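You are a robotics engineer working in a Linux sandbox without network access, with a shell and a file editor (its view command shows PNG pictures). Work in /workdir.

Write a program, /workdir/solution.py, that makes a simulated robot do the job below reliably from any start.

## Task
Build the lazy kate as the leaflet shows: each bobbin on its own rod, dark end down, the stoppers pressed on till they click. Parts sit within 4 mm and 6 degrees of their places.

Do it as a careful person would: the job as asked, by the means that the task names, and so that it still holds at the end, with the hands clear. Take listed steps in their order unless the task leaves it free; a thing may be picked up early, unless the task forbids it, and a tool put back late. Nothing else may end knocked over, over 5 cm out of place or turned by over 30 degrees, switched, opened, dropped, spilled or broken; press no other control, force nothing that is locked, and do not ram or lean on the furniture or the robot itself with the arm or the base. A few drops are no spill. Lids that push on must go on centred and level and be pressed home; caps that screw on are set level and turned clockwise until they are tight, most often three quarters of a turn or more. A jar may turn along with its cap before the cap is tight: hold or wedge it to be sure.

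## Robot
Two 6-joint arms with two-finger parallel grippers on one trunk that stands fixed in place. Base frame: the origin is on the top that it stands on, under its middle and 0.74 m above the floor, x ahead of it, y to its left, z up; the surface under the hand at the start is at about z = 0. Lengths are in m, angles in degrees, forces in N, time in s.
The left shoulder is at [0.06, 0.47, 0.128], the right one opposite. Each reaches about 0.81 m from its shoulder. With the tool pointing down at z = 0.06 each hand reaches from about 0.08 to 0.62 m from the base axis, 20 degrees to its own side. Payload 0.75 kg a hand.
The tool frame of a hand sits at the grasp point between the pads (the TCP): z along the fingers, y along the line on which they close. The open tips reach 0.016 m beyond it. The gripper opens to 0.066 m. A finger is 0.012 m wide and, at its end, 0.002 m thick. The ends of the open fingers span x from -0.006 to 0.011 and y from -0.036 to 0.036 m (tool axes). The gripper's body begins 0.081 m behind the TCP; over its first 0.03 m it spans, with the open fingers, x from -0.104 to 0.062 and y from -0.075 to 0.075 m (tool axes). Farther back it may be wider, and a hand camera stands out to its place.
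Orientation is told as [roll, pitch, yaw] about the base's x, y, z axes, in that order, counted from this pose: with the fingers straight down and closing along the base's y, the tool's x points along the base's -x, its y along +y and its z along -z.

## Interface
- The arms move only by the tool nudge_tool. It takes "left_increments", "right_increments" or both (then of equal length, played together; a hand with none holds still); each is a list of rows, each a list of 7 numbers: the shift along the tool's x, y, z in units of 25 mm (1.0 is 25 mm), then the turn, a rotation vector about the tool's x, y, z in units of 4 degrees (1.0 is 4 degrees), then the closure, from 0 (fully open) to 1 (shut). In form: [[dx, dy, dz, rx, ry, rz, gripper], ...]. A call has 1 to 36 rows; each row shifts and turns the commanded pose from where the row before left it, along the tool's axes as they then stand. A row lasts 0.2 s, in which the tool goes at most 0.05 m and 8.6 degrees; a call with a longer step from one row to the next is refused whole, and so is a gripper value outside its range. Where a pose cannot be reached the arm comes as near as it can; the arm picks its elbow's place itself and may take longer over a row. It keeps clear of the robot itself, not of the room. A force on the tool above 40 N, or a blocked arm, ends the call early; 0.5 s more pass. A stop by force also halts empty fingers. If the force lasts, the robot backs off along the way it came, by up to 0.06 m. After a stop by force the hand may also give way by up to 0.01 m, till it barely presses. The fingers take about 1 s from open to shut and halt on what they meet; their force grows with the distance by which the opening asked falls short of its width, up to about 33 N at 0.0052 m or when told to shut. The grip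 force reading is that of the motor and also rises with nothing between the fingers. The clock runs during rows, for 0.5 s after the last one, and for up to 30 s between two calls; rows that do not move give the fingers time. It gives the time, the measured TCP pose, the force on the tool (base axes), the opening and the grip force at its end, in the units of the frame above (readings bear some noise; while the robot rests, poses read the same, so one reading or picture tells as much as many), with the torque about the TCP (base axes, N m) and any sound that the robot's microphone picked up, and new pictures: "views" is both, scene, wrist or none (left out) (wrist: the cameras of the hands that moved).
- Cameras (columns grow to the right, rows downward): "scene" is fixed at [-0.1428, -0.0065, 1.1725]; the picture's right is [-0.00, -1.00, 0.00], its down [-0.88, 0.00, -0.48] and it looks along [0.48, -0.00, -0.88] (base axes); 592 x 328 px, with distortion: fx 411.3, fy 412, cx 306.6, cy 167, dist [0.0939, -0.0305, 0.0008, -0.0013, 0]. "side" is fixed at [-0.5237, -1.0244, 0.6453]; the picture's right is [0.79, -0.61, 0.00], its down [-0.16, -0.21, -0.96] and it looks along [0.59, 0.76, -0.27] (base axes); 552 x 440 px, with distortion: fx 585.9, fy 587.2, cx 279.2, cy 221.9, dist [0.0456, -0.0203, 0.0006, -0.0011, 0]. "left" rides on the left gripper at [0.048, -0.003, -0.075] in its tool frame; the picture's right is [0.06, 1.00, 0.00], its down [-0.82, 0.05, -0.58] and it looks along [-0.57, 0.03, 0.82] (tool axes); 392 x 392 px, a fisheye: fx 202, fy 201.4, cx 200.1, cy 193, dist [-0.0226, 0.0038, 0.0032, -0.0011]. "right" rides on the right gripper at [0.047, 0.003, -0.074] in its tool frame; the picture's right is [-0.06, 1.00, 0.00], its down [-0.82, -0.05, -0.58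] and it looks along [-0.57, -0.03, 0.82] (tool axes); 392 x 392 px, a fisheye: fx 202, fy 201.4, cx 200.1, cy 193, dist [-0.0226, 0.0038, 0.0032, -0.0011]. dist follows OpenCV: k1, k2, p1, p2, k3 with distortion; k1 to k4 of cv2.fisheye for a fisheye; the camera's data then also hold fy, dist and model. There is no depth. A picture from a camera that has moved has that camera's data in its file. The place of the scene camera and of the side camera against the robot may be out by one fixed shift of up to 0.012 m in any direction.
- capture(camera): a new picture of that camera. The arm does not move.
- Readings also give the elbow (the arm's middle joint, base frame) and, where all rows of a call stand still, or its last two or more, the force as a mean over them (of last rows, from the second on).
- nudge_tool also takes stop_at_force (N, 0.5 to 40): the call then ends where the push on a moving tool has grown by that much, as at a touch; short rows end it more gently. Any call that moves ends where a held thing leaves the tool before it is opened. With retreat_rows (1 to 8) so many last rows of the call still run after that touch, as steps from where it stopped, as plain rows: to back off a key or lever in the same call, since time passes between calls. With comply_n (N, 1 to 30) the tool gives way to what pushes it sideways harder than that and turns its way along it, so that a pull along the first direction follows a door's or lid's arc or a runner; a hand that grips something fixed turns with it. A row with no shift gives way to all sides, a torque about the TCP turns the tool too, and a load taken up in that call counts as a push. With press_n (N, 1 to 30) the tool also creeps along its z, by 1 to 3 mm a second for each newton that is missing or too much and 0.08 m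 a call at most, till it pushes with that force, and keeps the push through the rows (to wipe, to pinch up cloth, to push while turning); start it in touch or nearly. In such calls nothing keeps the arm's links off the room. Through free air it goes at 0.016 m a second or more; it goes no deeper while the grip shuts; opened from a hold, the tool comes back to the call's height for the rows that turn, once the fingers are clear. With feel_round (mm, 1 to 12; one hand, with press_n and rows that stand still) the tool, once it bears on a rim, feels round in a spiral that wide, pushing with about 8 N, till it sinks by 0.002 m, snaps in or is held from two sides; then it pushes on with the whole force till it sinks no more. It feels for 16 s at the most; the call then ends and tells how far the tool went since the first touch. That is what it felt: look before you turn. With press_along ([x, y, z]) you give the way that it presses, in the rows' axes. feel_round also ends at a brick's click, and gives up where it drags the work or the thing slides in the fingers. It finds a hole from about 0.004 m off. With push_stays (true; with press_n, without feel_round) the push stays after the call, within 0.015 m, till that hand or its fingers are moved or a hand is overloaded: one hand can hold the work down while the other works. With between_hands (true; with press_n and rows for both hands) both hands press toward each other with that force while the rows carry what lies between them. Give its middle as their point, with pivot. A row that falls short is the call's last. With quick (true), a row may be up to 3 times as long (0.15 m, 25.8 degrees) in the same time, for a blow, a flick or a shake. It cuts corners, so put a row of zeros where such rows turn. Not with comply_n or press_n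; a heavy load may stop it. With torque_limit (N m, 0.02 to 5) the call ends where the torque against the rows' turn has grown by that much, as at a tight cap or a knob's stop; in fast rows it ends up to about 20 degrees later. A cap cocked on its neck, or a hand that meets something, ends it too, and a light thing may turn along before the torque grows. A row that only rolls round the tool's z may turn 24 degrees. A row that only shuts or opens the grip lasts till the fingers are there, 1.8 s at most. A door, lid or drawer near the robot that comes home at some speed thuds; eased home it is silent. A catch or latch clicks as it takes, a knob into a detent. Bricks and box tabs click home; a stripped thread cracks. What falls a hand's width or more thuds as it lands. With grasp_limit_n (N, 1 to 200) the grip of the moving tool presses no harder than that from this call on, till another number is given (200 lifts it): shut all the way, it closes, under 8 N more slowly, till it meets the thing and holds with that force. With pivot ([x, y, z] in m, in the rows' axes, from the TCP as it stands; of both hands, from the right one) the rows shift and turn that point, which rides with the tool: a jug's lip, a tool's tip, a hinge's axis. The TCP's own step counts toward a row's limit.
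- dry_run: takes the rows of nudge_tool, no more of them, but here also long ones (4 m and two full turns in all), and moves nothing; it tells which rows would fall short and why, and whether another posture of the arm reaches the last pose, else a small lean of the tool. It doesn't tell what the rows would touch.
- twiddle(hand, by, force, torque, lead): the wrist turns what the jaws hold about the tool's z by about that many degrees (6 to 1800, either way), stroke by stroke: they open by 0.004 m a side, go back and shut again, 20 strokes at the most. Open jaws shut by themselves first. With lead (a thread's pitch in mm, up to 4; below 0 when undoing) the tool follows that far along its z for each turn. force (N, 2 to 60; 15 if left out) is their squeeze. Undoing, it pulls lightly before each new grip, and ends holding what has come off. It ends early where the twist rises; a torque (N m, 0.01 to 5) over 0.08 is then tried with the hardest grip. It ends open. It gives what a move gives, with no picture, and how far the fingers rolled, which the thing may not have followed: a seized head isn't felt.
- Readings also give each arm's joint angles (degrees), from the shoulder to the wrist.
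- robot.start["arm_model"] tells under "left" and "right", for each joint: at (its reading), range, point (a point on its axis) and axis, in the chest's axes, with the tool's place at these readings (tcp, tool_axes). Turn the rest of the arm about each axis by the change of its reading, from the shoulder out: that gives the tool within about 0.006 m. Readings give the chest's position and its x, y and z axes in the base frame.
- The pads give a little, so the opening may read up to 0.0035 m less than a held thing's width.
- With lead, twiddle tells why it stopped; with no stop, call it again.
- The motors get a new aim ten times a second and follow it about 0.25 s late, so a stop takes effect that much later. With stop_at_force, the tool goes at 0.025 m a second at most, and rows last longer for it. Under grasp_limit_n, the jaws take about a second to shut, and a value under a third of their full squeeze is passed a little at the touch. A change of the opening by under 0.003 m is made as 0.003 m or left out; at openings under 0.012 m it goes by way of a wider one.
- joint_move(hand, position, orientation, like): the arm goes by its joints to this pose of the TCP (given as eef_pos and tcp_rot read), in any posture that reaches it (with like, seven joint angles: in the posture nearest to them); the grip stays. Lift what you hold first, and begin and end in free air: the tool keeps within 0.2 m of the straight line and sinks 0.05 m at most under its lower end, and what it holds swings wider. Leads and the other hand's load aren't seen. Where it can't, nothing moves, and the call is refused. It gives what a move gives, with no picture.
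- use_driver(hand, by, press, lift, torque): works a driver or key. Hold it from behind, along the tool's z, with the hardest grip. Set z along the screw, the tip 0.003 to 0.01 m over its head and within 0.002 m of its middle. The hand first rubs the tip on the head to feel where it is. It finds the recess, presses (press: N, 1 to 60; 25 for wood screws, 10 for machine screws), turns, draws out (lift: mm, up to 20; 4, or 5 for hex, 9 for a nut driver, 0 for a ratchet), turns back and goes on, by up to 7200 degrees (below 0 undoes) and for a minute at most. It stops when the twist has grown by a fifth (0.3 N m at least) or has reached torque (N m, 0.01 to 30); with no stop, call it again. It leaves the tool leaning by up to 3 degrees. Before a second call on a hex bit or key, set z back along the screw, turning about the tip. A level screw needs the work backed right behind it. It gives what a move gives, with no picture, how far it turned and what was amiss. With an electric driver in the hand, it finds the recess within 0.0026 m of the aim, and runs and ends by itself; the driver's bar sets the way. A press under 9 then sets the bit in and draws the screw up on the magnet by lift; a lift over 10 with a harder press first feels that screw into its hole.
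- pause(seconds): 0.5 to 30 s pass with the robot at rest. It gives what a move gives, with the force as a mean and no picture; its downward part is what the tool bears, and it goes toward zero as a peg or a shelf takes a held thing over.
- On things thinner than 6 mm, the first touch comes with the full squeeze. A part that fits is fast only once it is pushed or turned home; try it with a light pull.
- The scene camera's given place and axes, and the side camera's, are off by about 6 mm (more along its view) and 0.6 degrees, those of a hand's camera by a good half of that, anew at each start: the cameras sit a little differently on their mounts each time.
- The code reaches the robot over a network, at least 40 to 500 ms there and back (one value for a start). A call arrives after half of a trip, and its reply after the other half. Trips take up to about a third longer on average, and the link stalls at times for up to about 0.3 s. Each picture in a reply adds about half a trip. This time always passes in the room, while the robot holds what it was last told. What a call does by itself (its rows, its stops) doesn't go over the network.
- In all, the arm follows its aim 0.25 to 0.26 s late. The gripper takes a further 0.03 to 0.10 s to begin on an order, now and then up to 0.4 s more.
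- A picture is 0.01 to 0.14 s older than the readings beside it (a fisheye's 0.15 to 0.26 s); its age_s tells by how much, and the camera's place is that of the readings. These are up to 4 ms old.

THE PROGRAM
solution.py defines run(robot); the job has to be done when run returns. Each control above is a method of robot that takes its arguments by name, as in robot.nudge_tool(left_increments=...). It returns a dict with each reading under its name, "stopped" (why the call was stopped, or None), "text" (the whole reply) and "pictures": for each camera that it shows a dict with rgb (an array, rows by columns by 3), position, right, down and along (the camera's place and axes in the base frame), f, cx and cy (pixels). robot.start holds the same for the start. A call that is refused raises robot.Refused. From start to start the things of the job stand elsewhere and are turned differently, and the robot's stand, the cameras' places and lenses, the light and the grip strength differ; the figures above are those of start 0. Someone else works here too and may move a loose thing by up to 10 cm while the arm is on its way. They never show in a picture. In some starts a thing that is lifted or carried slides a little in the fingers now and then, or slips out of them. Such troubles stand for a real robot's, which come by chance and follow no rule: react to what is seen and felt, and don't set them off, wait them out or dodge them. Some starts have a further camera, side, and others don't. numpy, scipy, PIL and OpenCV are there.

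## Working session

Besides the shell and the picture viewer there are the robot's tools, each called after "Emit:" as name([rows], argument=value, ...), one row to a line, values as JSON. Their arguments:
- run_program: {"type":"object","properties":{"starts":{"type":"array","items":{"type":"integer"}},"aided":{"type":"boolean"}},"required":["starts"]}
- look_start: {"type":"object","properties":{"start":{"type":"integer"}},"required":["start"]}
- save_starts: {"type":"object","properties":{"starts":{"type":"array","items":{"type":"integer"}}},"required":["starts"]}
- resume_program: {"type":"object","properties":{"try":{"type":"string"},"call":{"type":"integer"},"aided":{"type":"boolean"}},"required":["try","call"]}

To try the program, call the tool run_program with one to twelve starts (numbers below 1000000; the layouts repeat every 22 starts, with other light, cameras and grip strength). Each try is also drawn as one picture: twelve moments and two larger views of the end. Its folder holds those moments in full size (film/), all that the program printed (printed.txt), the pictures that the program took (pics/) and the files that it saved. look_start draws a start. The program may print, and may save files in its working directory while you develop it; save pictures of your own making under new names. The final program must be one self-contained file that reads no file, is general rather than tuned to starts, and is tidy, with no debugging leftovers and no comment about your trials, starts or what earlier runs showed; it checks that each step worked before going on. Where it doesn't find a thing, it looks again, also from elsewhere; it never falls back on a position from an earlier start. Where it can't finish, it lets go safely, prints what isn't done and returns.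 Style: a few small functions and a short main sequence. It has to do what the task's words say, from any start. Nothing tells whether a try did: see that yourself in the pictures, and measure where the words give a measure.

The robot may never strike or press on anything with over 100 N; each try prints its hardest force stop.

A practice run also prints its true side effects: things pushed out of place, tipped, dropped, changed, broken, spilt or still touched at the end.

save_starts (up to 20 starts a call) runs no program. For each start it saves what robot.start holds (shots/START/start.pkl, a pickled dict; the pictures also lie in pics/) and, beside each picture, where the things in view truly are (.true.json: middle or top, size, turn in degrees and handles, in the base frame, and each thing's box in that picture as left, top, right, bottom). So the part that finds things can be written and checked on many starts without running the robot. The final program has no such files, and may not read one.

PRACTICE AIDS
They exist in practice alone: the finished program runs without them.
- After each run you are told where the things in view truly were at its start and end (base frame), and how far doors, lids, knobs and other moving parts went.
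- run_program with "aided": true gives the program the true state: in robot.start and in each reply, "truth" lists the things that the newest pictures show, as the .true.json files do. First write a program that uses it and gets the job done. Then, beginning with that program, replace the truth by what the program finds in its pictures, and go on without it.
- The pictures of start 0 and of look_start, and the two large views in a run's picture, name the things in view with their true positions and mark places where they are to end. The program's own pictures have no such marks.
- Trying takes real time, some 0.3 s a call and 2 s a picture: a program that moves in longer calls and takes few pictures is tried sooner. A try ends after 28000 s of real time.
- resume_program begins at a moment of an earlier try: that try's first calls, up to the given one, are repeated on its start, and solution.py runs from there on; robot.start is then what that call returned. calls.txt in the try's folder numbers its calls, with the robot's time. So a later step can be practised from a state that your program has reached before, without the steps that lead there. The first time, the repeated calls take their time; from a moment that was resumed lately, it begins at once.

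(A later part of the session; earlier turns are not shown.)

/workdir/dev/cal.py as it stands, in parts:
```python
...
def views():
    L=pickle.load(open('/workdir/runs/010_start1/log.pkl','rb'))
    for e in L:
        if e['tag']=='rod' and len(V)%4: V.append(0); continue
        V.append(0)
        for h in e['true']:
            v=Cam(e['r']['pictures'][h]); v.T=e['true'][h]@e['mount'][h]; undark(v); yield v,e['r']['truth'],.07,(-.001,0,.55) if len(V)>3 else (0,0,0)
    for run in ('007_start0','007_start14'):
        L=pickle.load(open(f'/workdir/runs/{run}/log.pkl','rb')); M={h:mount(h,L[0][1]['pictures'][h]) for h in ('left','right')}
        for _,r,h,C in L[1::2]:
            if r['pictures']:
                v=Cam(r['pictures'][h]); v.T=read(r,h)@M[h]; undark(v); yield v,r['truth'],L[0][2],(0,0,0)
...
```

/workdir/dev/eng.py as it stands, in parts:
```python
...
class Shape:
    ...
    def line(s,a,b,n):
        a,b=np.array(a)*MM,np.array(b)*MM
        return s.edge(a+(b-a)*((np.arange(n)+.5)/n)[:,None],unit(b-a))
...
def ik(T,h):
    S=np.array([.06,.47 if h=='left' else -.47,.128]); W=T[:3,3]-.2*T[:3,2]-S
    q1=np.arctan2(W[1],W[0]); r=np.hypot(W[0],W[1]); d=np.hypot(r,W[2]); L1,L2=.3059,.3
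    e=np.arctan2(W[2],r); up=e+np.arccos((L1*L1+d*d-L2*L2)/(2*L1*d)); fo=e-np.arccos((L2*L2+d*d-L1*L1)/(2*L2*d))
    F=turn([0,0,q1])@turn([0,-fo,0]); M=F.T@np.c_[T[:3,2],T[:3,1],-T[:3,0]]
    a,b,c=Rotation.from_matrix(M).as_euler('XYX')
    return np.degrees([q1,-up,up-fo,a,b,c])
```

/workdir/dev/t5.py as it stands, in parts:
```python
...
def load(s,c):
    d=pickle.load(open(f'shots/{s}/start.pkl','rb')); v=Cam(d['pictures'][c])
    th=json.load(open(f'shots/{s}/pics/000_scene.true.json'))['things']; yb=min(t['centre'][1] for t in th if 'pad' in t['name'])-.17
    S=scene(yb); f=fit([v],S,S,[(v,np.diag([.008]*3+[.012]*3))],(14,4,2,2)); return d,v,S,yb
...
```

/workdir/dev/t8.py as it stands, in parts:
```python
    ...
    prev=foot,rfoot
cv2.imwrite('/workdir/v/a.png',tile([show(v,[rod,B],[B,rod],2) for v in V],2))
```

Emit:
run_program(starts=[1,7])

```text
start 1: the program ran to its end; ended at 195 s after 170 calls; force stops 0; side effects: none; picture: runs/011_start1/film.png
truly, at the start (base frame, m): steel rod middle [0.365, 0.255, 0.088], turned -90.0 degrees; felt brake pad middle [0.275, 0.24, 0.021], turned -90.0 degrees; spinning bobbin middle [0.336, -0.258, 0.059], turned 51.0 degrees; steel rod middle [0.365, 0.31, 0.088], turned -90.0 degrees; felt brake pad middle [0.275, 0.308, 0.021], turned -90.0 degrees; spinning bobbin middle [0.223, -0.082, 0.059], turned 11.0 degrees; steel rod middle [0.365, 0.365, 0.088], turned -90.0 degrees; felt brake pad middle [0.275, 0.376, 0.021], turned -90.0 degrees; spinning bobbin middle [0.421, -0.085, 0.059], turned 88.0 degrees; wooden stopper middle [0.134, 0.159, 0.013], turned 68.0 degrees; wooden stopper middle [0.146, 0.035, 0.013], turned -14.0 degrees; wooden stopper middle [0.3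, -0.106, 0.022], turned 107.0 degrees; napkin basket middle [0.32, -0.56, 0.025], turned -90.0 degrees; yellow t-shirt middle [0.324, 0.734, 0.039], its own corners (two of the hem, then the upper outer ends) [[0.265, 0.728, 0.006], [0.306, 0.733, 0.005], [0.361, 0.636, 0.005], [0.278, 0.81, 0.005]], the middle of its top edge [0.417, 0.727, 0.005], 20% lying open; shirt basket middle [0.32, 0.732, 0.025], turned -90.0 degrees; snap tube middle [0.77, 0.515, 0.326], turned -153.0 degrees
truly, at the end (base frame, m): steel rod middle [0.365, 0.255, 0.088], turned -90.0 degrees; felt brake pad middle [0.275, 0.24, 0.021], turned -90.0 degrees; spinning bobbin middle [0.336, -0.258, 0.059], turned 51.0 degrees; steel rod middle [0.365, 0.31, 0.088], turned -90.0 degrees; felt brake pad middle [0.275, 0.308, 0.021], turned -90.0 degrees; spinning bobbin middle [0.223, -0.082, 0.059], turned 11.0 degrees; steel rod middle [0.365, 0.365, 0.088], turned -90.0 degrees; felt brake pad middle [0.275, 0.376, 0.021], turned -90.0 degrees; spinning bobbin middle [0.421, -0.085, 0.059], turned 88.0 degrees; wooden stopper middle [0.134, 0.159, 0.013], turned 68.0 degrees; wooden stopper middle [0.146, 0.035, 0.013], turned -14.0 degrees; wooden stopper middle [0.3, -0.106, 0.022], turned 107.0 degrees; lazy kate base middle [0.325, 0.07, 0.024], turned -90.0 degrees; lazy kate board middle [0.325, 0.07, 0.016], turned -90.0 degrees; leaflet middle [0.52, 0.07, 0.473], turned -91.0 degrees; napkin basket middle [0.32, -0.56, 0.025], turned -90.0 degrees

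start 7: the program ran to its end; ended at 220 s after 170 calls; force stops 0; side effects: none; picture: runs/011_start7/film.png
truly, at the start (base frame, m): steel rod middle [0.365, 0.255, 0.088], turned -90.0 degrees; felt brake pad middle [0.275, 0.24, 0.021], turned -90.0 degrees; spinning bobbin middle [0.399, -0.316, 0.05], turned 101.0 degrees; steel rod middle [0.365, 0.31, 0.088], turned -90.0 degrees; felt brake pad middle [0.275, 0.308, 0.021], turned -90.0 degrees; spinning bobbin middle [0.238, -0.106, 0.059], turned 82.0 degrees; steel rod middle [0.365, 0.365, 0.088], turned -90.0 degrees; felt brake pad middle [0.275, 0.376, 0.021], turned -90.0 degrees; spinning bobbin middle [0.415, -0.046, 0.059], turned -170.0 degrees; wooden stopper middle [0.126, 0.143, 0.013], turned 131.0 degrees; wooden stopper middle [0.246, -0.043, 0.022], turned 43.0 degrees; wooden stopper middle [0.129, -0.013, 0.013], turned 94.0 degrees; napkin basket middle [0.32, -0.56, 0.025], turned -90.0 degrees; leaflet middle [0.529, 0.051, 0.473], turned -89.0 degrees; yellow t-shirt middle [0.324, 0.734, 0.039], its own corners (two of the hem, then the upper outer ends) [[0.265, 0.728, 0.006], [0.306, 0.733, 0.005], [0.361, 0.636, 0.005], [0.278, 0.81, 0.005]], the middle of its top edge [0.417, 0.727, 0.005], 20% lying open; lazy kate base middle [0.325, 0.07, 0.024], turned -90.0 degrees
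truly, at the end (base frame, m): steel rod middle [0.365, 0.255, 0.088], turned -90.0 degrees; felt brake pad middle [0.275, 0.24, 0.021], turned -90.0 degrees; spinning bobbin middle [0.399, -0.316, 0.05], turned 101.0 degrees; steel rod middle [0.365, 0.31, 0.088], turned -90.0 degrees; felt brake pad middle [0.275, 0.308, 0.021], turned -90.0 degrees; spinning bobbin middle [0.238, -0.106, 0.059], turned 82.0 degrees; steel rod middle [0.365, 0.365, 0.088], turned -90.0 degrees; felt brake pad middle [0.275, 0.376, 0.021], turned -90.0 degrees; spinning bobbin middle [0.415, -0.046, 0.059], turned -170.0 degrees; wooden stopper middle [0.126, 0.143, 0.013], turned 131.0 degrees; wooden stopper middle [0.246, -0.043, 0.022], turned 43.0 degrees; wooden stopper middle [0.129, -0.013, 0.013], turned 94.0 degrees; lazy kate base middle [0.325, 0.07, 0.024], turned -90.0 degrees; lazy kate board middle [0.325, 0.07, 0.016], turned -90.0 degrees; leaflet middle [0.529, 0.051, 0.473], turned -89.0 degrees; napkin basket middle [0.32, -0.56, 0.025], turned -90.0 degrees
```

```bash
cd /workdir; cat > dev/t9.py <<'EOF'
from arm import *
import matplotlib; matplotlib.use('Agg'); import matplotlib.pyplot as plt
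f,ax=plt.subplots(4,1,figsize=(16,15))
for k,run in enumerate(('011_start1','011_start7')):
    D=pickle.load(open(f'/workdir/runs/{run}/log.pkl','rb')); n=133
    C=np.array([d[1][:3,3] for d in D])*1e3; R=np.array([d[2][:3,3] for d in D])*1e3
    for j in range(3): ax[2*k].plot(C[:n,j]-C[0,j],'--',color='C%d'%j); ax[2*k].plot(R[:n,j]-C[0,j],'.-',color='C%d'%j)
    e=np.array([ik(d[1],'left')-ik(d[2],'left') for d in D]); ax[2*k+1].plot(e[:n],'.-'); ax[2*k+1].legend(list('123456'))
    for i in range(n,len(D)):
        if D[i][0]!='up': print(D[i][0],R[i]-C[i],(e[i]*10).round(0))
for a in ax: a.grid()
plt.tight_layout(); plt.savefig('/workdir/v/a.png',dpi=90)
EOF
cd dev; python3 t9.py
```

```text
Traceback (most recent call last):
  File "/workdir/dev/t9.py", line 2, in <module>
    import matplotlib; matplotlib.use('Agg'); import matplotlib.pyplot as plt
    ^^^^^^^^^^^^^^^^^
ModuleNotFoundError: No module named 'matplotlib'
```

```bash
cd /workdir; cat > dev/plot.py <<'EOF'
import numpy as np,cv2
COL=[(200,0,0),(0,150,0),(0,0,220),(160,0,160),(0,160,200),(90,90,90)]
def plot(Y,dashed=None,W=1500,H=330,title=''):
    Y=np.asarray(Y); A=Y if dashed is None else np.r_[Y,dashed]; lo,hi=A.min(),A.max(); im=np.full((H,W,3),255,np.uint8)
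    px=lambda i,y:(int(50+i*(W-60)/len(Y)),int(H-10-(y-lo)/(hi-lo+1e-9)*(H-20)))
    st=10**np.floor(np.log10((hi-lo)/3)); st*=1 if (hi-lo)/st<12 else 5
    for g in np.arange(np.ceil(lo/st)*st,hi,st): cv2.line(im,px(0,g),px(len(Y),g),(220,220,220)); cv2.putText(im,'%.3g'%g,(2,px(0,g)[1]),0,.4,(0,0,0))
    for j in range(Y.shape[1]):
        for i in range(len(Y)):
            cv2.circle(im,px(i,Y[i,j]),2,COL[j],-1)
            if i: cv2.line(im,px(i-1,Y[i-1,j]),px(i,Y[i,j]),COL[j],1,cv2.LINE_AA)
            if dashed is not None: cv2.circle(im,px(i,dashed[i,j]),1,COL[j],-1)
    cv2.putText(im,title,(60,15),0,.5,(0,0,0)); return im
EOF
cat > dev/t9.py <<'EOF'
from arm import *
from plot import plot
ims=[]
for k,run in enumerate(('011_start1','011_start7')):
    D=pickle.load(open(f'/workdir/runs/{run}/log.pkl','rb')); n=133
    C=np.array([d[1][:3,3] for d in D])*1e3; R=np.array([d[2][:3,3] for d in D])*1e3
    e=np.array([ik(d[1],'left')-ik(d[2],'left') for d in D]); ims+=[plot(R[:n]-C[0],C[:n]-C[0]),plot(e[:n])]
    for i in range(n,len(D)):
        if D[i][0]!='up': print(D[i][0],R[i]-C[i],(e[i]*10).round(0))
cv2.imwrite('/workdir/v/a.png',np.vstack(ims))
EOF
cd dev; python3 t9.py
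```

```text
ramp20 [ 0.3  1.1 -2.6] [-1. -2.  1.  6. -5. -4.]
wait [ 0.3  1.3 -3.2] [-2. -2.  0.  7. -4. -7.]
ramp20 [ 0.3  1.4 -3.8] [-2. -3. -0.  6. -4. -4.]
wait [ 0.1  1.5 -4.7] [-1. -3. -1.  6. -4. -4.]
ramp10 [ 0.3  1.  -3. ] [-1. -3.  1.  5. -4. -3.]
wait [ 0.1  1.3 -4.1] [-1. -3. -1.  5. -4. -3.]
ramp10 [ 0.   1.  -4.4] [-1. -3. -1.  6. -3. -4.]
wait [-0.1  1.2 -5. ] [-1. -3. -2.  5. -2. -3.]
ramp5 [ 0.3  1.3 -3.8] [-1. -3.  0.  5. -5. -3.]
wait [ 0.1  1.2 -4.6] [-1. -3. -1.  5. -3. -3.]
ramp5 [ 0.2  1.2 -4.1] [-1. -3. -0.  5. -4. -2.]
wait [ 0.   1.2 -4.6] [-1. -3. -1.  4. -4. -1.]
ramp3 [ 0.   0.9 -3.3] [-1. -3.  1.  6. -5. -4.]
wait [-0.1  1.  -3.9] [-1. -3.  0.  5. -5. -4.]
ramp3 [ 0.3  1.2 -2.7] [-1. -3.  2.  6. -6. -4.]
wait [ 0.1  0.9 -3.2] [-1. -3.  1.  6. -5. -5.]
ramp2 [-0.1  0.9 -3.3] [-1. -3.  1.  6. -5. -4.]
wait [ 0.   0.7 -4.2] [-1. -4.  1.  6. -5. -5.]
ramp2 [ 0.   0.7 -2.9] [-0. -4.  3.  5. -7. -4.]
wait [-0.3  0.9 -3.4] [-1. -3.  2.  7. -6. -5.]
ramp1 [-0.1  0.8 -2.6] [-1. -3.  2.  7. -6. -5.]
wait [-0.4  0.8 -2.9] [-0. -3.  3.  7. -7. -6.]
ramp1 [-0.6  0.2 -1.9] [ 0. -3.  4.  8. -7. -7.]
wait [-0.2  0.4 -2.4] [-1. -3.  3.  8. -5. -8.]
ramp20 [ 0.2  1.4 -2.4] [-1. -2.  0.  3. -5. -2.]
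wait [ 0.   1.5 -3.5] [-0. -2. -2.  2. -4. -0.]
ramp20 [ 0.   0.9 -2.7] [-0. -2.  0.  4. -4. -2.]
wait [ 0.2  0.9 -3.6] [-1. -3. -1.  2. -3. -1.]
ramp10 [ 0.1  1.  -4.2] [-0. -3. -2.  1. -3.  1.]
wait [-0.1  0.9 -5. ] [ 0. -4. -3. -0. -2.  3.]
ramp10 [ 0.1  1.4 -4.1] [ 0. -3. -1.  1. -6.  2.]
wait [ 0.1  1.4 -4.7] [-0. -4. -1.  2. -5. -1.]
ramp5 [ 0.2  0.8 -3.1] [-0. -3.  2.  3. -6. -3.]
wait [-0.1  0.9 -3.9] [ 0. -4.  0.  2. -5. -1.]
ramp5 [-0.3  1.6 -5.1] [-0. -3. -2.  2. -4. -1.]
wait [-0.3  1.6 -5.7] [-0. -3. -3.  1. -3.  0.]
ramp3 [-0.1  0.3 -2.3] [-0. -3.  2.  4. -5. -4.]
wait [ 0.   0.3 -3.1] [ 0. -4.  1.  2. -5. -2.]
ramp3 [ 0.   1.2 -4.1] [-0. -3.  0.  3. -5. -3.]
wait [-0.2  1.3 -4.7] [-0. -3. -1.  3. -5. -2.]
ramp2 [ 0.1  1.3 -3.1] [-0. -3.  1.  3. -6. -1.]
wait [-0.3  1.5 -4.4] [ 0. -3. -1.  2. -6. -0.]
ramp2 [-0.1  1.  -2.7] [ 0. -3.  2.  3. -7. -3.]
wait [-0.4  1.  -3.5] [ 0. -3.  1.  4. -7. -3.]
ramp1 [ 0.   0.9 -2.1] [ 0. -3.  2.  3. -7. -2.]
wait [-0.1  0.8 -2.6] [ 0. -3.  2.  3. -7. -3.]
ramp1 [ 0.   1.  -2.2] [-0. -2.  1.  4. -5. -3.]
wait [-0.3  0.8 -2.8] [ 0. -3.  2.  3. -7. -2.]
```

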